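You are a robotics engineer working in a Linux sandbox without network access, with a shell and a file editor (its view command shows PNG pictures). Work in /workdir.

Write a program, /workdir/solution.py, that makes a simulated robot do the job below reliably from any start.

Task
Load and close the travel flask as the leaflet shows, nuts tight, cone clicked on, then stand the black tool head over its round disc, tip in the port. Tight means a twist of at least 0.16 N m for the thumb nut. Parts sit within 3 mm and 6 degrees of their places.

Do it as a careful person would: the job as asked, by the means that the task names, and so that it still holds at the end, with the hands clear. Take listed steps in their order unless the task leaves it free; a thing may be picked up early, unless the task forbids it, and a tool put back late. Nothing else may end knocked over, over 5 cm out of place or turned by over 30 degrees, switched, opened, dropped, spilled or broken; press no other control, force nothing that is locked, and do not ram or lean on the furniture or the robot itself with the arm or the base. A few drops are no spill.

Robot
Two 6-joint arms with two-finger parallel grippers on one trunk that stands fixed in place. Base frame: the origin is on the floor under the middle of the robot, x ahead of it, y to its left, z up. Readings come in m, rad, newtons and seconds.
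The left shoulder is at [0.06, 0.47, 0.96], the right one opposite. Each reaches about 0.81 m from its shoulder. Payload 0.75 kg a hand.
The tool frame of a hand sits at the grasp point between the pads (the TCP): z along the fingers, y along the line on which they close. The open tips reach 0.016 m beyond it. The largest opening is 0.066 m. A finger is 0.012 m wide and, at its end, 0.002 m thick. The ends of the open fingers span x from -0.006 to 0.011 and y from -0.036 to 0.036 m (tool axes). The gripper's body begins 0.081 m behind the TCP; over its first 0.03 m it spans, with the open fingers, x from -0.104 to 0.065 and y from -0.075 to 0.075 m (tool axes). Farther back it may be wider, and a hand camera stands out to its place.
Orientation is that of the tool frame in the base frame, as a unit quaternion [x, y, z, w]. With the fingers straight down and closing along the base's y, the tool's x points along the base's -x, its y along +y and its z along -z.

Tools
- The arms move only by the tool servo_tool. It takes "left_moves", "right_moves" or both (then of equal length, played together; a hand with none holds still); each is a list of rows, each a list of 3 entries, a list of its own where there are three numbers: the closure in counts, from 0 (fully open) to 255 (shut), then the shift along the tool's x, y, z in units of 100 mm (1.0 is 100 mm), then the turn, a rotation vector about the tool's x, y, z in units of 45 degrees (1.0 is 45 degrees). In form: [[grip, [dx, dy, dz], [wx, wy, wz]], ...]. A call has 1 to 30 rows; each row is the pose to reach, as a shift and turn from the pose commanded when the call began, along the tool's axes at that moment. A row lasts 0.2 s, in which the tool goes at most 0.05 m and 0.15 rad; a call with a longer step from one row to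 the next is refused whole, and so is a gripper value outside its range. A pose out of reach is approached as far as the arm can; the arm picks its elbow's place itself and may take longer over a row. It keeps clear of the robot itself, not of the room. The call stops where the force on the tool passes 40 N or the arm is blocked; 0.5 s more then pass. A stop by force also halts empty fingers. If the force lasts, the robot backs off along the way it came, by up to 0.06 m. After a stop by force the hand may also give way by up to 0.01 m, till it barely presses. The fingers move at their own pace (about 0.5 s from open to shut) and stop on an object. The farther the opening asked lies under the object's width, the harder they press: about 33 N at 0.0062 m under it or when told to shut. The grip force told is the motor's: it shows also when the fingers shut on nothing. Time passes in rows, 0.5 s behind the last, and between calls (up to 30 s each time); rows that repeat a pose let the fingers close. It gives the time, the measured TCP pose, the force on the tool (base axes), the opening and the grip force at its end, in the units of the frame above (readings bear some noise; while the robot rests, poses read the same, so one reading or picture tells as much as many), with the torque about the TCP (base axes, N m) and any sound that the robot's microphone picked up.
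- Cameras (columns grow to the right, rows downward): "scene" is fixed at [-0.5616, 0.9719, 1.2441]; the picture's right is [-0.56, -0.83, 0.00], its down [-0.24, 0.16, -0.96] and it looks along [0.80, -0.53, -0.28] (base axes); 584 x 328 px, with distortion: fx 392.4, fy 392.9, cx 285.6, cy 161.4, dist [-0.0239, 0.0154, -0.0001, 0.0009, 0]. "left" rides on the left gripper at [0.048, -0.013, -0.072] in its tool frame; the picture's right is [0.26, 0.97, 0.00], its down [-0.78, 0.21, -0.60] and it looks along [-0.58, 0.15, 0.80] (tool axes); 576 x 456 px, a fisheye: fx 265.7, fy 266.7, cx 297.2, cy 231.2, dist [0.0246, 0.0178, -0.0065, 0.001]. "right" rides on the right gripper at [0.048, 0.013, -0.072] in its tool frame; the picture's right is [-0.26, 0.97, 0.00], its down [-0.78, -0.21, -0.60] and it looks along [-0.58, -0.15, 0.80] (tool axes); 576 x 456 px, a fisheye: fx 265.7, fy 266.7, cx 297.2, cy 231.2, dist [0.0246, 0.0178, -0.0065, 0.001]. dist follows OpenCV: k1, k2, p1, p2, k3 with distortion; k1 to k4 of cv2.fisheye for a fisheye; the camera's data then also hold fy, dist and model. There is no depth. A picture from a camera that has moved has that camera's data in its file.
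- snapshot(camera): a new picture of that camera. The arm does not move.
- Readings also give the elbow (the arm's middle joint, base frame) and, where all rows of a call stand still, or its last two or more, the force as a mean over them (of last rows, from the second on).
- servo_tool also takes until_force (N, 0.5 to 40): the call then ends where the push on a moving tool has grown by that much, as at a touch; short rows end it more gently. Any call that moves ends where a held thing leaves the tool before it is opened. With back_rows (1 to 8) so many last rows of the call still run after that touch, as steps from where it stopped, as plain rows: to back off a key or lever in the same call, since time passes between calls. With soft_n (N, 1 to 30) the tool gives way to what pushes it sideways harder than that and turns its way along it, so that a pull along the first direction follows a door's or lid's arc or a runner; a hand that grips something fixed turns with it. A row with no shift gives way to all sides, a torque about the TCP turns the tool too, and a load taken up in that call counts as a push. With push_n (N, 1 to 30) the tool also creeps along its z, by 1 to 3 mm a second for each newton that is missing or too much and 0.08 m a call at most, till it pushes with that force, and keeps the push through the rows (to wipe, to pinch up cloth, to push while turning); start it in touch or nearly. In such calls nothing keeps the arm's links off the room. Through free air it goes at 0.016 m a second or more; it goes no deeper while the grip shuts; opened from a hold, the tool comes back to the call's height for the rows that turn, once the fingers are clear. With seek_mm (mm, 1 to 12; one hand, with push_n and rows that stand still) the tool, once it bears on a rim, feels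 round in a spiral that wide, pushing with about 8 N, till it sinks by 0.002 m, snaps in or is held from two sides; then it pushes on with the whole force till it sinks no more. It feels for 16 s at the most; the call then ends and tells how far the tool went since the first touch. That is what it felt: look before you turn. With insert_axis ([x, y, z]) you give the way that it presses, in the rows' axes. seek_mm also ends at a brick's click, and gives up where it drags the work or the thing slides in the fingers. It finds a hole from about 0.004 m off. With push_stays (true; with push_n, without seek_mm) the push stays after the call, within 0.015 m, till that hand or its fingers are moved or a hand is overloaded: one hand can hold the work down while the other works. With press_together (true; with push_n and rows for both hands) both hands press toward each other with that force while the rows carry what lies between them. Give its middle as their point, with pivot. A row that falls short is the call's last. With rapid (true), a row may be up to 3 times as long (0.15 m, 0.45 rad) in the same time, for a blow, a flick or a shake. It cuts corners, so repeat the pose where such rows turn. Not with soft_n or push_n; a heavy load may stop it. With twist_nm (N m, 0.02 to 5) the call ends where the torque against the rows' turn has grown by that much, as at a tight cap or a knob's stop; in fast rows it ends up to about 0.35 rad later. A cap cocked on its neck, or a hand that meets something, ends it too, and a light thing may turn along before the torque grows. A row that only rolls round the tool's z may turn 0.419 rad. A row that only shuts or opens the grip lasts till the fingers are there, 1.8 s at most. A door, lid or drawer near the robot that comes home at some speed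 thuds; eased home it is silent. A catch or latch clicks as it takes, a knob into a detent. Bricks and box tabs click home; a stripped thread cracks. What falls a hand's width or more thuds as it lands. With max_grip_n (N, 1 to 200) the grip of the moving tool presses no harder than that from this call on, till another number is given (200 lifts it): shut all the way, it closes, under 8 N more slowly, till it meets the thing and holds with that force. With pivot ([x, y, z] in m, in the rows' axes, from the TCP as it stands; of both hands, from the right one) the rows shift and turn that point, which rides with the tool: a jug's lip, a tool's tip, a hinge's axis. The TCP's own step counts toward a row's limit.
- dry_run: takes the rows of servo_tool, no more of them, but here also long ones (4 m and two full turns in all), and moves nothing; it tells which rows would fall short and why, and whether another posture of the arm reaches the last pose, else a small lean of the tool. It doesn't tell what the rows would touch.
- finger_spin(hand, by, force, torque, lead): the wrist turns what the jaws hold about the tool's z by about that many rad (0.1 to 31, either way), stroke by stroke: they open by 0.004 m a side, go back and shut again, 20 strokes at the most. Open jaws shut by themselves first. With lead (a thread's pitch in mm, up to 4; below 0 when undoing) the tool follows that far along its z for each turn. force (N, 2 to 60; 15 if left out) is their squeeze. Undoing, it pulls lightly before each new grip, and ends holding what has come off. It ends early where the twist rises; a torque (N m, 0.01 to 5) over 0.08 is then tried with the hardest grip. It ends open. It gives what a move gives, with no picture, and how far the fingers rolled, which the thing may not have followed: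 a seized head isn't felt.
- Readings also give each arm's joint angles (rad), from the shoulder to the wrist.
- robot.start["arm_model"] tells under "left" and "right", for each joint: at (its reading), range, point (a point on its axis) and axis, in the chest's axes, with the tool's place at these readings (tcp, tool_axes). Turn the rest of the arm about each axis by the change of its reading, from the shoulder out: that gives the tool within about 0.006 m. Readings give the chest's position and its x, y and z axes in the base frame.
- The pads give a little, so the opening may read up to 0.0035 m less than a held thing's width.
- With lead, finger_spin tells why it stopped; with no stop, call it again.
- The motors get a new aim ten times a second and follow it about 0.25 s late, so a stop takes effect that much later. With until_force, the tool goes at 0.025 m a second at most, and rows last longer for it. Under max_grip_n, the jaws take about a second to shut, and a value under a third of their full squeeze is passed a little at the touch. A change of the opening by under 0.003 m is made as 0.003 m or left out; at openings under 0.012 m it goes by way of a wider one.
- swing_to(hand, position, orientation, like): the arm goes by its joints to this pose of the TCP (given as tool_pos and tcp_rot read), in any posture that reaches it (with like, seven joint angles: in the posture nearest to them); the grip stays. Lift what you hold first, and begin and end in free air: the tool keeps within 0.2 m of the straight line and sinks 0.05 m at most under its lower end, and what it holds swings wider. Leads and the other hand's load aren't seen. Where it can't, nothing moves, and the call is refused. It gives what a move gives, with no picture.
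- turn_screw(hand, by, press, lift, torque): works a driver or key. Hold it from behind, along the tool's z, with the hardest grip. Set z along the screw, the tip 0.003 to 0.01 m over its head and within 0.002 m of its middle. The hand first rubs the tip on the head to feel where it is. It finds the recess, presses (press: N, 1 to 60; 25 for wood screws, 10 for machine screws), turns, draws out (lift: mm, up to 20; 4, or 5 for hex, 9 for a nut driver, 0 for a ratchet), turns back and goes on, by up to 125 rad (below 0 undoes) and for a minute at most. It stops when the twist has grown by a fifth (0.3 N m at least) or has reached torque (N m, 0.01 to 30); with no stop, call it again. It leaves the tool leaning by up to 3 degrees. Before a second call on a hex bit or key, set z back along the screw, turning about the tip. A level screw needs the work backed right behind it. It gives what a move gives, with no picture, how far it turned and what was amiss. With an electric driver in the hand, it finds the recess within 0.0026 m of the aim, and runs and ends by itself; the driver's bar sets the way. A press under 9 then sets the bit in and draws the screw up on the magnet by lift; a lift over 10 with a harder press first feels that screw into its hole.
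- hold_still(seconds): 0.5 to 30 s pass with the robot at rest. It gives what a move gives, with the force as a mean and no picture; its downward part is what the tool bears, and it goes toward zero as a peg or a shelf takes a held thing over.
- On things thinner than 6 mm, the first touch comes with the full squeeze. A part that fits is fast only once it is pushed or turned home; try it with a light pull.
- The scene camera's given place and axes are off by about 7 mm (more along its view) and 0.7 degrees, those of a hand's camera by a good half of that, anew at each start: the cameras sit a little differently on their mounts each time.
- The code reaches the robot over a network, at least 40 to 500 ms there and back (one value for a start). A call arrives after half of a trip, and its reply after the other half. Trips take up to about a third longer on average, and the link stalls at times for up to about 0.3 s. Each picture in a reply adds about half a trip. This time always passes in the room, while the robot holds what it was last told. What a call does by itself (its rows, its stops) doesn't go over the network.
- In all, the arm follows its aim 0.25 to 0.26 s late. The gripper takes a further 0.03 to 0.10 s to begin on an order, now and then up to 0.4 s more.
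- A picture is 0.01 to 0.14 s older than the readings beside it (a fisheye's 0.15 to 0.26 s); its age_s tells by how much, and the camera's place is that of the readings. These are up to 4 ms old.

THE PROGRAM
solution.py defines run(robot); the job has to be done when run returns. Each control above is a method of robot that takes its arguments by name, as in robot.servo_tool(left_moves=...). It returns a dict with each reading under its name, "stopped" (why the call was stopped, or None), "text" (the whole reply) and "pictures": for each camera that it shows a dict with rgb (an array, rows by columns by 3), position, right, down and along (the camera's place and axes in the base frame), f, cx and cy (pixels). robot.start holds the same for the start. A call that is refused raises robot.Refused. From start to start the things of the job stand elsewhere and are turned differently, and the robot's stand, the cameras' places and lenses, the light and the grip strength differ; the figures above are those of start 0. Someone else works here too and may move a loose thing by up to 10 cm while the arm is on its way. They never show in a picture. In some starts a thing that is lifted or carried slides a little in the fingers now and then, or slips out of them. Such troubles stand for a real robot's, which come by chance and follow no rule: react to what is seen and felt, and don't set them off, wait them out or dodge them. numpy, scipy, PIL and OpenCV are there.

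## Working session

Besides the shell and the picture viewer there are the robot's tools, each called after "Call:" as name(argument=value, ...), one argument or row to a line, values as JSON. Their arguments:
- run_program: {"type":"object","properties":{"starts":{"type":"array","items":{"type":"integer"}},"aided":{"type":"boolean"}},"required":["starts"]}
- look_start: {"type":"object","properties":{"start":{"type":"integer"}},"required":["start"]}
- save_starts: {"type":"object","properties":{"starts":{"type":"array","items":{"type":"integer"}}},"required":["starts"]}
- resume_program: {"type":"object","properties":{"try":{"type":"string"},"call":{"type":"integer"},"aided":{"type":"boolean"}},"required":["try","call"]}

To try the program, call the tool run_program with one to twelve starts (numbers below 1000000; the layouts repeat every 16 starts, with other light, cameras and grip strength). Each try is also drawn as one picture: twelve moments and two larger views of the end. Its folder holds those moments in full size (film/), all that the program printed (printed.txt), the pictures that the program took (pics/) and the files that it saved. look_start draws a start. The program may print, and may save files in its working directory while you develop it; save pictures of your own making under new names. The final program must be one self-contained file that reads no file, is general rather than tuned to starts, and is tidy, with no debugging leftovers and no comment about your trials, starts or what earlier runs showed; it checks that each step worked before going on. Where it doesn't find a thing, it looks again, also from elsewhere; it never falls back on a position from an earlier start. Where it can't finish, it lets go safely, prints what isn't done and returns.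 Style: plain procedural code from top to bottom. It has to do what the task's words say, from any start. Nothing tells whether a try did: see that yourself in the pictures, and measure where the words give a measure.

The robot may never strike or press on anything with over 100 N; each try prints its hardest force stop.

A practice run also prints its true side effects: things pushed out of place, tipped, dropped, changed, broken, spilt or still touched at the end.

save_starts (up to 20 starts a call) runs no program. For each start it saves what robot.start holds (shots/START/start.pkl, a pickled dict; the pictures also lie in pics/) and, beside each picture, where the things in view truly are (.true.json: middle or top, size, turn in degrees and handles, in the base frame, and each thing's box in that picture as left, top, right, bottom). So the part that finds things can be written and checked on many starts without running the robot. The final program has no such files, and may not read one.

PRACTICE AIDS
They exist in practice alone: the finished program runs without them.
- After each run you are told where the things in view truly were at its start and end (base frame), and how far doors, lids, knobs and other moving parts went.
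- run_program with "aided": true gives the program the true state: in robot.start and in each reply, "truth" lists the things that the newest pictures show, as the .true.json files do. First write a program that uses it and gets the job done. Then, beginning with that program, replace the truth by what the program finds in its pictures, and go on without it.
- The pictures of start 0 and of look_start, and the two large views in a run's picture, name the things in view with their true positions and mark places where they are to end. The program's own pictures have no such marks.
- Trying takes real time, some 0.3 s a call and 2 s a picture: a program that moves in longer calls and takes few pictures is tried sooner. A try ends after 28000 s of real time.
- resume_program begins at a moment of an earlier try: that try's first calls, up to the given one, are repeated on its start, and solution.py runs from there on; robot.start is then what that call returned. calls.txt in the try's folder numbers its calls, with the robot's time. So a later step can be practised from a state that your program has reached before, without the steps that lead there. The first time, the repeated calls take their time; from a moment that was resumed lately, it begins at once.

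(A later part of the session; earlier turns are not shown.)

```bash
cd /workdir; ls; wc -l src/*.py sol.py
```

```text
L
N
R
S
T_005_start12.pkl
T_005_start9.pkl
__pycache__
ba.py
ba_cams.pkl
build.py
dev.py
ed.py
exp.py
exp_all.py
exp_cal.py
exp_fric.py
f1.py
f2.py
f3.py
f4.py
f5.py
geo.py
kin.py
lint.py
m1.pkl
m1.py
m10.py
m11.py
m12.py
m13.py
m2.py
m3.py
m4.py
m5.py
m6.py
m7.py
m8.py
m9.py
meas.py
mont.py
mv.py
p1.py
p2.py
p3.py
p4.py
pics
plot.py
runs
shots
show.py
sol.py
solution.py
src
src_026
start0
t1.py
t10.py
t11.py
t12.py
t13.py
t14.py
t15.py
t16.py
t17.py
t18.py
t19.py
t2.py
t20.py
t21.py
t22.py
t23.py
t24.py
t3.py
t4.py
t5.py
t6.py
t7.py
t8.py
t9.py
tomo.py
toolT.pkl
toolV.pkl
v
   119 src/a_geometry.py
   168 src/b_shapes.py
   122 src/c_arm.py
   230 src/d_vision.py
   153 src/e_parts.py
   202 src/f_plan.py
   205 src/g_motion.py
   252 src/h_looking.py
   243 src/i_handling.py
   149 src/j_nuts.py
   121 src/k_job.py
  1984 sol.py
  3948 total
```

```bash
cd /workdir; cat S; cat N; cat R; ls tries | tail -15
```

```text
#!/bin/bash
# summary of runs: S run-prefix...
for r in "$@"; do for d in runs/$r*; do echo "## $d"; grep -E 'checkpoint|plan|search|SLID|sought|!|Error|Trouble|weak|DONE|stroke|FAILED|LOST|route|arrived|drag|FLASK' $d/log.txt | grep -v -e 'torque grew' -e 'None | stops so' | sed -e 's/  */ /g' -e 's/\[ /[/g' -e 's/^\[\([0-9]*\) [0-9]*s\]/\1/' -e 's/== checkpoint [0-9]*/==/' -e 's/ last / /' | cut -c1-${W:-130}; done; done
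#!/usr/bin/env python3
import sys,re,glob
for d in sorted(sum([glob.glob(f'runs/{a}*') for a in sys.argv[1:]],[])):
    rows=[]
    def out():
        if not rows: return
        h=rows[0]; r=rows[1:]; o=[]; py=None
        for x in r:
            m=re.search(r'nut (True|False) tz \[(.*?)\] F \[(.*?)\] w (\S+) .* nut \[(.*?)\] (\S+) flask \[(.*?)\] (\S+)',x)
            if not m: continue
            y=float(m[6])-float(m[8]); dy='' if py is None else f'{(py-y+20)%360-20:.0f}'; py=y
            o.append(f"{m[1][0]}{dy}/{m[2].split()[-1]}/{','.join(k.rstrip('.') for k in m[7].split())},{float(m[8])+90:.0f}")
        print(d[-7:],' '.join(h.split()[-4:]),'n',len(o),'|',o[0].split('/')[-1],'..',' '.join(o[-6:]))
    for l in open(d+'/log.txt'):
        if ' stroke ' in l[:30]: out(); rows=[l]
        elif 'twisted' in l[:30]: rows.append(l)
    out()
#!/bin/bash
# R run from to [width]: log lines between two call numbers
awk -v a=$2 -v b=$3 '{n=substr($1,2)+0} /^\[/ && n>=a && n<=b' runs/$1/log.txt | grep -v "None | stops so far" | sed -e 's/  */ /g' -e 's/\[ /[/g' -e 's/ \]/]/g' -e 's/^\[\([0-9]*\) [0-9]*s\]/\1/' -e 's/true-est/t-e/' | cut -c1-${4:-190}ls: cannot access 'tries': No such file or directory
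```

```bash
cd /workdir; rm -f toolV.pkl; cat src/a_geometry.py src/b_shapes.py src/c_arm.py
```

```text
"""Load and close the travel flask, then stand the tool head in its port.

All poses are 4 x 4 matrices in the frame of the work: its origin lies on the top of the
board under the middle of the flask, x points away from the robot and z up. Each hand
finds its own place in that frame from the edges of board and flask in its pictures.
"""
from types import SimpleNamespace as Record

import cv2
import numpy as np
from scipy.spatial.transform import Rotation

MM, DEG = 1e-3, np.pi / 180
X, Y, Z = 0, 1, 2
UP = np.array([0.0, 0.0, 1.0])

cell = Record()


def note(*words):
    pass


class Trouble(Exception):
    """A step cannot be done."""


class Lost(Exception):
    """A part has slipped out of the fingers."""


# ---------------------------------------------------------------- geometry

def frame(rotation=np.eye(3), position=(0, 0, 0)):
    rotation, position = np.asarray(rotation, float), np.asarray(position, float)
    T = np.zeros(np.broadcast_shapes(rotation.shape[:-2], position.shape[:-1]) + (4, 4))
    T[..., :3, :3], T[..., :3, 3], T[..., 3, 3] = rotation, position, 1
    return T


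def shift(x=0, y=0, z=0):
    return frame(position=np.stack(np.broadcast_arrays(x, y, z), -1))


def turn(axis, angle):
    i, j = (axis + 1) % 3, (axis + 2) % 3
    T = frame(position=np.zeros(np.shape(angle) + (3,)))
    T[..., i, i] = T[..., j, j] = np.cos(angle)
    T[..., j, i] = np.sin(angle)
    T[..., i, j] = -T[..., j, i]
    return T


def nudge(step):
    """The pose change for a shift and a rotation vector, six numbers in all."""
    step = np.array(step, float)
    return frame(Rotation.from_rotvec(step[..., 3:]).as_matrix(), step[..., :3])


def gap(A, B):
    """The six numbers that nudge pose A to pose B."""
    T = inverse(A) @ B
    return np.concatenate([T[..., :3, 3], Rotation.from_matrix(T[..., :3, :3]).as_rotvec()], -1)


def inverse(T):
    back = np.swapaxes(T[..., :3, :3], -1, -2)
    return frame(back, -(back @ T[..., :3, 3:])[..., 0])


def apply(T, points):
    return np.asarray(points) @ np.swapaxes(T[..., :3, :3], -1, -2) + T[..., None, :3, 3]


def length(v):
    return np.linalg.norm(v, axis=-1)


def unit(v):
    return v / (length(v)[..., None] + 1e-12)


def lean(T):
    """The angle between a pose's z axis and the vertical."""
    return np.arccos(np.clip(T[..., 2, 2], -1, 1))


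def tipped(T, axis):
    """Pose T turned about its origin, the shortest way, till its z runs along the axis."""
    about = np.cross(T[:3, 2], axis)
    angle = np.arctan2(length(about), T[:3, 2] @ axis)
    return frame(Rotation.from_rotvec(unit(about) * angle).as_matrix() @ T[:3, :3], T[:3, 3])


def between(A, B, share):
    """Poses on the straight way from A to B."""
    return A @ nudge(np.multiply.outer(share, gap(A, B)))


def circle(radius, z, count, x=0, y=0):
    """Points on a level circle, each with its tangent."""
    a = np.arange(count) * 2 * np.pi / count
    return np.c_[x + radius * np.cos(a), y + radius * np.sin(a), z + 0 * a, -np.sin(a), np.cos(a), 0 * a]


def line(start, end, count):
    """Points on a straight line, each with its tangent."""
    start, end = np.array(start, float), np.array(end, float)
    share = (np.arange(count)[:, None] + 0.5) / count
    return np.c_[start + (end - start) * share, np.tile(unit(end - start), (count, 1))]


def apply_to_curve(T, curve):
    return np.c_[apply(T, curve[:, :3]), curve[:, 3:] @ T[:3, :3].T]


def spread(shifts, turns):
    """A pose covariance from standard deviations in mm and degrees."""
    return np.diag(np.r_[np.ones(3) * shifts * MM, np.ones(3) * turns * DEG] ** 2)
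# ---------------------------------------------------------------- shapes of the things

CELL_SIZE, HALO = 0.5 * MM, 60 * MM
BENCH, FLANGE, FLOOR, STUD_TOP, STUD_OFFSET = -8 * MM, 88 * MM, 36 * MM, 112 * MM, 83.1 * MM
LID_TOP, RECESS, DISC_TOP = 12 * MM, 6 * MM, 8 * MM
BOARD = np.array([[-108.6, -379.1], [108.6, 328.5]]) * MM
BENCH_TOP = np.array([[-150, -560], [250, 350]]) * MM

# Boxes that the hands stay out of: bench, board, console, leaflet stand, lamps, dewar, pegs.
FURNITURE = np.array([
    [[-152, -1200, -300], [900, 900, -8]],
    [[-110, -380, -9], [110, 330, 0]],
    [[255, -700, -9], [900, 900, 190]],
    [[-152, 365, -9], [900, 900, 190]],
    [[152, -440, -9], [255, -368, 170]],
    [[100, -600, -9], [255, -448, 170]],
    [[-200, -1200, -9], [900, -640, 190]],
    [[-51, -280, -1], [-45, -274, 8]],
    [[-75, -228, -1], [-69, -222, 8]],
]) * MM
# In the robot's base frame: the board's top, and the front edge and top of the plate that carries the arms.
BOARD_HEIGHT, PLATE_FRONT, PLATE_TOP = 0.808, 0.176, 0.846


def solid(profile, rims, sides):
    """A turned body from its (radius, height) profile in mm.

    rims and sides name the corners and stretches of the profile that show as edges.
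    """
    profile = np.array(profile, float) * MM
    radius, height = profile.max(0)
    filled = np.zeros((round((height + 2 * HALO) / CELL_SIZE), round((radius + HALO) / CELL_SIZE)), np.uint8)
    cv2.fillPoly(filled, [np.round((profile + [0, HALO]) / CELL_SIZE * 16).astype(np.int32)], 1, shift=4)
    outside, inside = (cv2.distanceTransform(image, cv2.DIST_L2, 5) for image in (1 - filled, filled))
    field = np.where(filled, 1 - inside, outside) * CELL_SIZE
    skin = []
    for a, b in zip(profile, np.roll(profile, -1, 0)):
        for r, z in np.linspace(a, b, int(length(b - a) / (14 * MM)) + 1, endpoint=False):
            skin.append(circle(r, z, int(np.clip(r / (0.9 * MM), 1, 32)))[:, :3])
    return Record(profile=profile, rims=rims, sides=sides, radius=radius, height=height, field=field,
                  skin=np.vstack(skin), middle=shift(z=height / 2), size=np.hypot(radius, height / 2),
                  holes=np.zeros((0, 6)), bare=None)


PUCK = solid([(0, 0), (24.5, 0), (24.8, 1.5), (24.75, 16.1), (6.1, 16.1), (6.1, 44.1), (0, 44.1)], [2, 3, 5], [2, 4])
NUT = solid([(2.6, 0), (7, 0), (7, 5.3), (12, 5.3), (11.8, 15.3), (2.6, 15.3)], [0, 1, 3, 4, 5], [1, 3])
CONE = solid([(13, 0), (26.5, 0), (26.9, 0.6), (26.9, 3), (18.8, 27.6), (8.7, 27.8), (6.2, 25), (6.2, 12), (13, 12)],
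             [2, 4, 5, 6], [3])
DISC = solid([(7.1, 0), (55, 0), (55, 8.2), (13, 8.2), (13, 19.7), (7.1, 19.8)], [2, 4, 5], [3])
LID = solid([(48, 0), (96.5, 0), (96.5, 11), (96.1, 11.7), (58.5, 12), (56.5, 10), (56.5, 6.2), (47.8, 6.2)],
            [0, 3, 7], [])
LID.holes = np.vstack([circle(2.55 * MM, LID_TOP, 16, y=y) for y in (-STUD_OFFSET, STUD_OFFSET)])
# Circles within which a part does not show its colour.
CONE.bare, LID.bare = (18.8 * MM, 27.6 * MM), (48 * MM, RECESS)
TOOL = solid([(0, 0), (6, 0), (6, 30), (5, 30), (5, 45.7), (14.75, 45.7), (14.75, 136), (20, 142), (20, 151.8),
              (28.1, 151.8), (28.3, 184), (26, 185), (0, 185)], [1, 5, 7, 9, 10], [1, 5, 9])
FLASK = solid([(0, 0), (80, 0), (80, 50), (98, 50), (98, 87), (96.8, 88.2), (68.4, 88.4), (68, 87), (68, 36),
               (0, 36)], [], [])
STUD = solid([(0, 0), (2.5, 0), (2.5, 24), (0, 24)], [2], [1])


def describe_part(shape, weight, postures, tries, wobble, rests=(), play=((1.2, 0.5, 0.6), (0.7, 3, 0.1))):
    """Give a shape the traits of a loose part.

    postures are the ways it may be found lying: lean in degrees, in how many directions, and the
    odds. So many guesses at its pose are tried, each good to wobble degrees. rests are the leans at
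    which it can be let go while it is set upright, and play the mm and degrees by which it shifts
    in a closing hand.
    """
    vars(shape).update(weight=weight, balance=shape.middle, postures=postures, tries=tries, wobble=wobble,
                       rests=rests, play=play)


describe_part(PUCK, 0.8, [(0, 1, 1), (18, 6, 0.85), (90, 10, 0.5), (122, 10, 0.5)], 12, 8, (45, 90))
describe_part(NUT, 0.3, [(0, 1, 1), (45, 8, 0.7), (90, 8, 0.7), (180, 1, 0.6), (135, 8, 0.4)], 40, 12, (46, 100))
describe_part(CONE, 0.5, [(0, 1, 1), (16, 6, 0.7), (180, 1, 0.5), (108, 10, 0.4)], 14, 7, (45, 108))
describe_part(DISC, 1.1, [(0, 1, 1)], 3, 3)
describe_part(LID, 2.8, [(0, 1, 1)], 3, 2, play=((1.5, 1.5, 0.5), (0.4, 0.4, 1.5)))
describe_part(TOOL, 5.5, [(83, 48, 1)], 10, 3, (83,), ((2, 1, 2), (4, 6, 0.1)))
TOOL.balance = shift(z=133 * MM)

RING = solid([(25.4, 0), (29, 0), (29, 7.2), (25.4, 7.2)], [2, 3], [])
SEATS = turn(Z, np.arange(3) * 120 * DEG) @ shift(36 * MM, 0, FLOOR)
PEGS = [(solid([(0, 0), (2.5, 0), (2.5, 8), (0, 8)], [], []), shift(x * MM, y * MM)) for x, y in ((-48, -277), (-72, -225))]
FIXTURES = [(FLASK, np.eye(4)), (STUD, shift(0, -STUD_OFFSET, FLANGE)), (STUD, shift(0, STUD_OFFSET, FLANGE))]


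def distance(shape, T, points):
    """How far points lie outside a body at pose T; 0 or less within it."""
    local = (points - T[:3, 3]) @ T[:3, :3]
    rows = np.clip((local[..., 2] + HALO) / CELL_SIZE + 0.5, 0, shape.field.shape[0] - 1)
    columns = np.minimum(np.hypot(local[..., 0], local[..., 1]) / CELL_SIZE + 0.5, shape.field.shape[1] - 1)
    return shape.field[rows.astype(int), columns.astype(int)]


def screened(shape, T, eye, points):
    """Which points a body at pose T hides from the eye."""
    way = unit(eye - points)
    to_middle = (T @ shape.middle)[:3, 3] - points
    along = (to_middle * way).sum(1)
    half = np.sqrt(np.maximum(shape.size ** 2 - (to_middle ** 2).sum(1) + along ** 2, 0))
    near, far = np.maximum(along - half, 0.7 * MM), np.minimum(along + half, length(eye - points))
    hidden = far > near
    depth = near[hidden, None] + (far - near)[hidden, None] * np.linspace(0, 1, 60) ** 1.5
    hidden[hidden] = (distance(shape, T, points[hidden, None] + way[hidden, None] * depth[..., None]) < 0).any(1)
    return hidden


def outline(shape, T, eye):
    """The edges of a body at pose T that face the eye, as points with tangents."""
    local = apply(inverse(T), [eye])[0]
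    curves = [shape.holes]
    for r, z in shape.profile[shape.rims]:
        curves.append(circle(r, z, int(np.clip(r / (0.45 * MM), 14, 90))))
    for i in shape.sides:
        (r0, z0), (r1, z1) = shape.profile[i:i + 2]
        cosine = (r0 + (local[2] - z0) * (r1 - r0) / (z1 - z0)) / (length(local[:2]) + 1e-9)
        if abs(cosine) < 0.93:
            for a in np.arctan2(local[1], local[0]) + np.arccos(cosine) * np.array([-1, 1]):
                curves.append(line((r0 * np.cos(a), r0 * np.sin(a), z0), (r1 * np.cos(a), r1 * np.sin(a), z1),
                                   int(3 + abs(z1 - z0) / (4 * MM))))
    curve = apply_to_curve(T, np.vstack(curves))
    return curve[~screened(shape, T, eye, curve[:, :3])]


def ground(points):
    """The height of the board or the bench under points."""
    on_board = ((points[..., :2] > BOARD[0]) & (points[..., :2] < BOARD[1])).all(-1)
    return np.where(on_board, 0, BENCH)


# A finger in cross sections, in mm: z, its span in x, and its span outward from the grip.
# FINGER has some room to spare, FINGER_SEEN is what the camera sees of it.
FINGER = np.array([(16, -4, 9, 0, 2.5), (10, -6, 11, 0, 4.5), (3, -9, 12, 0, 8), (-5, -12, 14, 0, 11),
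                   (-14, -15, 16, 0, 15), (-25, -19, 19, 0, 20), (-37, -23, 23, 0, 24), (-50, -27, 27, 0, 27),
                   (-68, -22, 22, 0, 30)]) * MM
FINGER_SEEN = np.array([(16, -1.4, 7, 0, 2.3), (14, -2.3, 8.5, 0.1, 3.2), (-5, -9.2, 12.4, 2, 11.3),
                        (-25, -16.4, 16.4, 4, 19.8), (-37, -20.8, 22.5, 5.1, 27), (-50, -26, 27, 6.4, 31),
                        (-68, -24, 22, 7, 45)]) * MM
PAD_MIDDLE, FINGER_TIP, FULL_OPENING = 2.5 * MM, 16 * MM, 66 * MM


def box_skin(low, high):
    """Points on the faces of a box given in mm."""
    counts = [int((b - a) / 22) + 2 for a, b in zip(low, high)]
    grid = np.stack(np.meshgrid(*map(np.linspace, low, high, counts)), -1).reshape(-1, 3)
    return grid[((grid == low) | (grid == high)).any(1)] * MM


# The gripper's rail, its two cameras and the wrist.
PALM = np.vstack([box_skin((-32, -75, -102), (20, 75, -70)), box_skin((36, -28, -90), (65, 28, -64)),
                  box_skin((-108, -22, -138), (-50, 22, -88)), box_skin((-32, -42, -200), (32, 42, -135))[::2]])


def finger_points(opening, sections=FINGER):
    """Points round the cross sections of both fingers: finger, section, point, xyz."""
    z, low, high, inner, outer = sections.T[..., None]
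    across, out = np.array([[0, 0.5, 1, 1, 0.5, 0], [0, 0, 0, 1, 1, 1]])
    one = np.stack(np.broadcast_arrays(low + (high - low) * across, opening / 2 + inner + (outer - inner) * out, z), -1)
    return np.stack([one, one * [1, -1, 1]])


def finger_edges(opening):
    """The edges of the fingers that their hand's camera sees."""
    one = np.vstack([line((8.25, 2.72, 15), (16.41, 19.68, -25), 20), line((-21.72, 5.47, -40), (-2.32, 0.16, 14), 30),
                     line((-1.2, -0.1, 16), (6.2, -0.05, 16), 6)])
    one[:, :3] = one[:, :3] * MM + [0, opening / 2, 0]
    return np.vstack([one, one * [1, -1, 1, -1, 1, -1]])
# ---------------------------------------------------------------- model of an arm

ELBOW_OFFSET, UPPER_ARM, FOREARM, HAND = 0.05955, 0.3, 0.3, 0.1997
# The ends of the joints, and the narrower range in which work is planned.
JOINT_ENDS = np.array([[-3.05, -1.81, 0.25, -3.05, -1.83, -3.05], [3.05, 1.218, 3.1, 3.05, 2.195, 3.05]])
LOWEST = np.array([-1.7, -1.0, 0.56, -1.9, 0.3, -2.99])
HIGHEST = np.array([1.7, 1.15, 2.8, 1.9, 2.12, 2.99])
# The shoulder torques between which lifting turns from easy to impossible.
SHOULDER_STRAIN = 13.4, 14.25
# How far each joint gives way per newton metre, and how far friction holds it back: with no load,
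# and as a share of what it gives way.
SAG = np.array([2.64, 2.64, 2.64, 7, 7, 7]) * 1e-3
SLACK, LOADED_SLACK = np.array([3.3, 2.45, 2.45, 1.8, 1.8, 4]) * 1e-3, 0.52

# What an arm learns about itself from its pictures: where its shoulder stands, the offsets of its
# joint readings, how its joints yield to weight, the error left near the present pose, and how
# its camera sits.
BASE, OFFSET, YIELD, LOCAL, MOUNT = (slice(i, i + 6) for i in range(0, 30, 6))
DOUBT = np.r_[[12 * MM] * 2, 6 * MM, [0.4 * DEG] * 2, 2 * DEG,
              np.array([1.2, 1.2, 1.5, 2, 1.5, 3]) * DEG,
              np.array([0.01, 0.08, 0.3, 0.8, 0.8, 0.01]) * DEG,
              [0.8 * MM] * 3, [0.2 * DEG] * 3,
              [4 * MM] * 3, [0.3 * DEG] * 3]


def links(q):
    """The poses of elbow, wrist and tool as seen from the shoulder, for joint angles q."""
    q = np.moveaxis(np.asarray(q), -1, 0)
    elbow = turn(Z, q[0]) @ turn(Y, q[1]) @ shift(ELBOW_OFFSET, 0, UPPER_ARM)
    wrist = elbow @ turn(Y, q[2]) @ shift(z=FOREARM) @ turn(Z, q[3])
    return elbow, wrist, wrist @ turn(Y, q[4]) @ turn(Z, q[5]) @ shift(z=HAND)


def forward(q):
    return links(q)[2]


def backward(T):
    """The joint angles for a tool pose as seen from the shoulder; straight if it is too far."""
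    wrist = T[..., :3, 3] - HAND * T[..., :3, 2]
    upper, crank = np.hypot(ELBOW_OFFSET, UPPER_ARM), np.arctan2(ELBOW_OFFSET, UPPER_ARM)
    bend = np.arccos(np.clip((length(wrist) ** 2 - upper ** 2 - FOREARM ** 2) / (2 * upper * FOREARM), -1, 1))
    waist = np.arctan2(wrist[..., 1], wrist[..., 0])
    shoulder = (np.arctan2(length(wrist[..., :2]), wrist[..., 2]) - crank
                - np.arctan2(FOREARM * np.sin(bend), upper + FOREARM * np.cos(bend)))
    rest = turn(Y, -shoulder - bend - crank) @ turn(Z, -waist) @ T
    return np.stack([waist, shoulder, bend + crank, np.arctan2(rest[..., 1, 2], rest[..., 0, 2]), lean(rest),
                     np.arctan2(rest[..., 2, 1], -rest[..., 2, 0])], -1)


def joint_axes(q):
    """For each joint a point on its axis and the axis' direction."""
    elbow, wrist, tool = links(q)
    at_elbow, at_wrist = elbow[..., :3, 3], wrist[..., :3, 3]
    points = np.stack([0 * at_elbow, 0 * at_elbow, at_elbow, at_wrist, at_wrist, at_wrist], -2)
    axes = np.stack([0 * at_elbow + UP, elbow[..., :3, 1], elbow[..., :3, 1], wrist[..., :3, 2], wrist[..., :3, 1],
                     tool[..., :3, 2]], -2)
    return points, axes


def torques(q, point, force):
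    """The torque about each joint of a force that acts at a point of the hand."""
    points, axes = joint_axes(q)
    return (np.cross(point[..., None, :] - points, force) * axes).sum(-1)


def weight(q):
    """The torque of the arm's own weight about each joint."""
    elbow, wrist, tool = (T[..., :3, 3] for T in links(q))
    return (torques(q, elbow / 2, -7.8 * UP) * (np.arange(6) < 2)
            + torques(q, (elbow + wrist) / 2, -7.8 * UP) * (np.arange(6) < 3)
            + torques(q, (wrist + tool) / 2, -8.8 * UP))


def tool_pose(arm, q=None, state=None):
    """Where the tool truly is when the joints read q."""
    q = arm.q if q is None else q
    state = arm.state if state is None else state
    true = q + state[..., OFFSET] + state[..., YIELD] * weight(q)
    return arm.base @ nudge(state[..., BASE]) @ forward(true) @ nudge(state[..., LOCAL])


def camera_pose(arm, q=None, state=None):
    state = arm.state if state is None else state
    return tool_pose(arm, q, state) @ arm.mount @ nudge(state[..., MOUNT])


def joints_for(arm, T):
    """What the joints read when the tool truly is at pose T."""
    true = backward(inverse(arm.base @ nudge(arm.state[BASE])) @ T @ inverse(nudge(arm.state[LOCAL])))
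    q = true - arm.state[OFFSET]
    return q - arm.state[YIELD] * weight(q)


def in_reach(q, ease=0):
    return ((q > LOWEST - ease) & (q < HIGHEST + ease)).all(-1)


def take_readings(reply):
    """Keep each arm's readings; the tool's position refines the coarsely rounded joint angles."""
    for arm in cell.arms:
        q = np.array(reply[arm.name + "_joint angles"])[[0, 1, 3, 4, 5, 6]] * arm.signs
        tool = forward(q)[:3, 3]
        slope = torques(q, np.tile(tool, (3, 1)), np.eye(3)[:, None])
        miss = np.array(reply[arm.name + "_tool_pos"]) - arm.shoulder - tool
        arm.q = q + slope.T @ np.linalg.solve(slope @ slope.T + 0.2 ** 2 * np.eye(3), miss)
        arm.opening = reply[arm.name + "_width"]
        arm.force = np.array(reply.get(arm.name + "_mean force", reply[arm.name + "_wrist_force"]))


def forget(arm):
    arm.state, arm.doubt, arm.looked_from = np.zeros(30), np.diag(DOUBT ** 2), None


def new_arm(name, side):
    right, along = np.array([0.2563 * side, 0.9666, 0]), np.array([-0.5768, 0.153 * side, 0.8024])
    axes = Rotation.from_matrix(np.c_[right, np.cross(along, right), along]).as_matrix()
    shoulder = np.array([0.06, 0.47 * side, 0.96])
    return Record(name=name, side=side, shoulder=shoulder, signs=np.array([-side, 1, 1, -side, 1, -side]),
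                  base=frame(position=shoulder), mount=frame(axes, (0.0484, -0.013 * side, -0.0723)),
                  state=np.zeros(30), doubt=np.diag(DOUBT ** 2), looked_from=None, parked=False, grip=0, part=None,
                  aim=None, aim_known=False, view=None, board_colour=np.array([150, 160, 175]))
```

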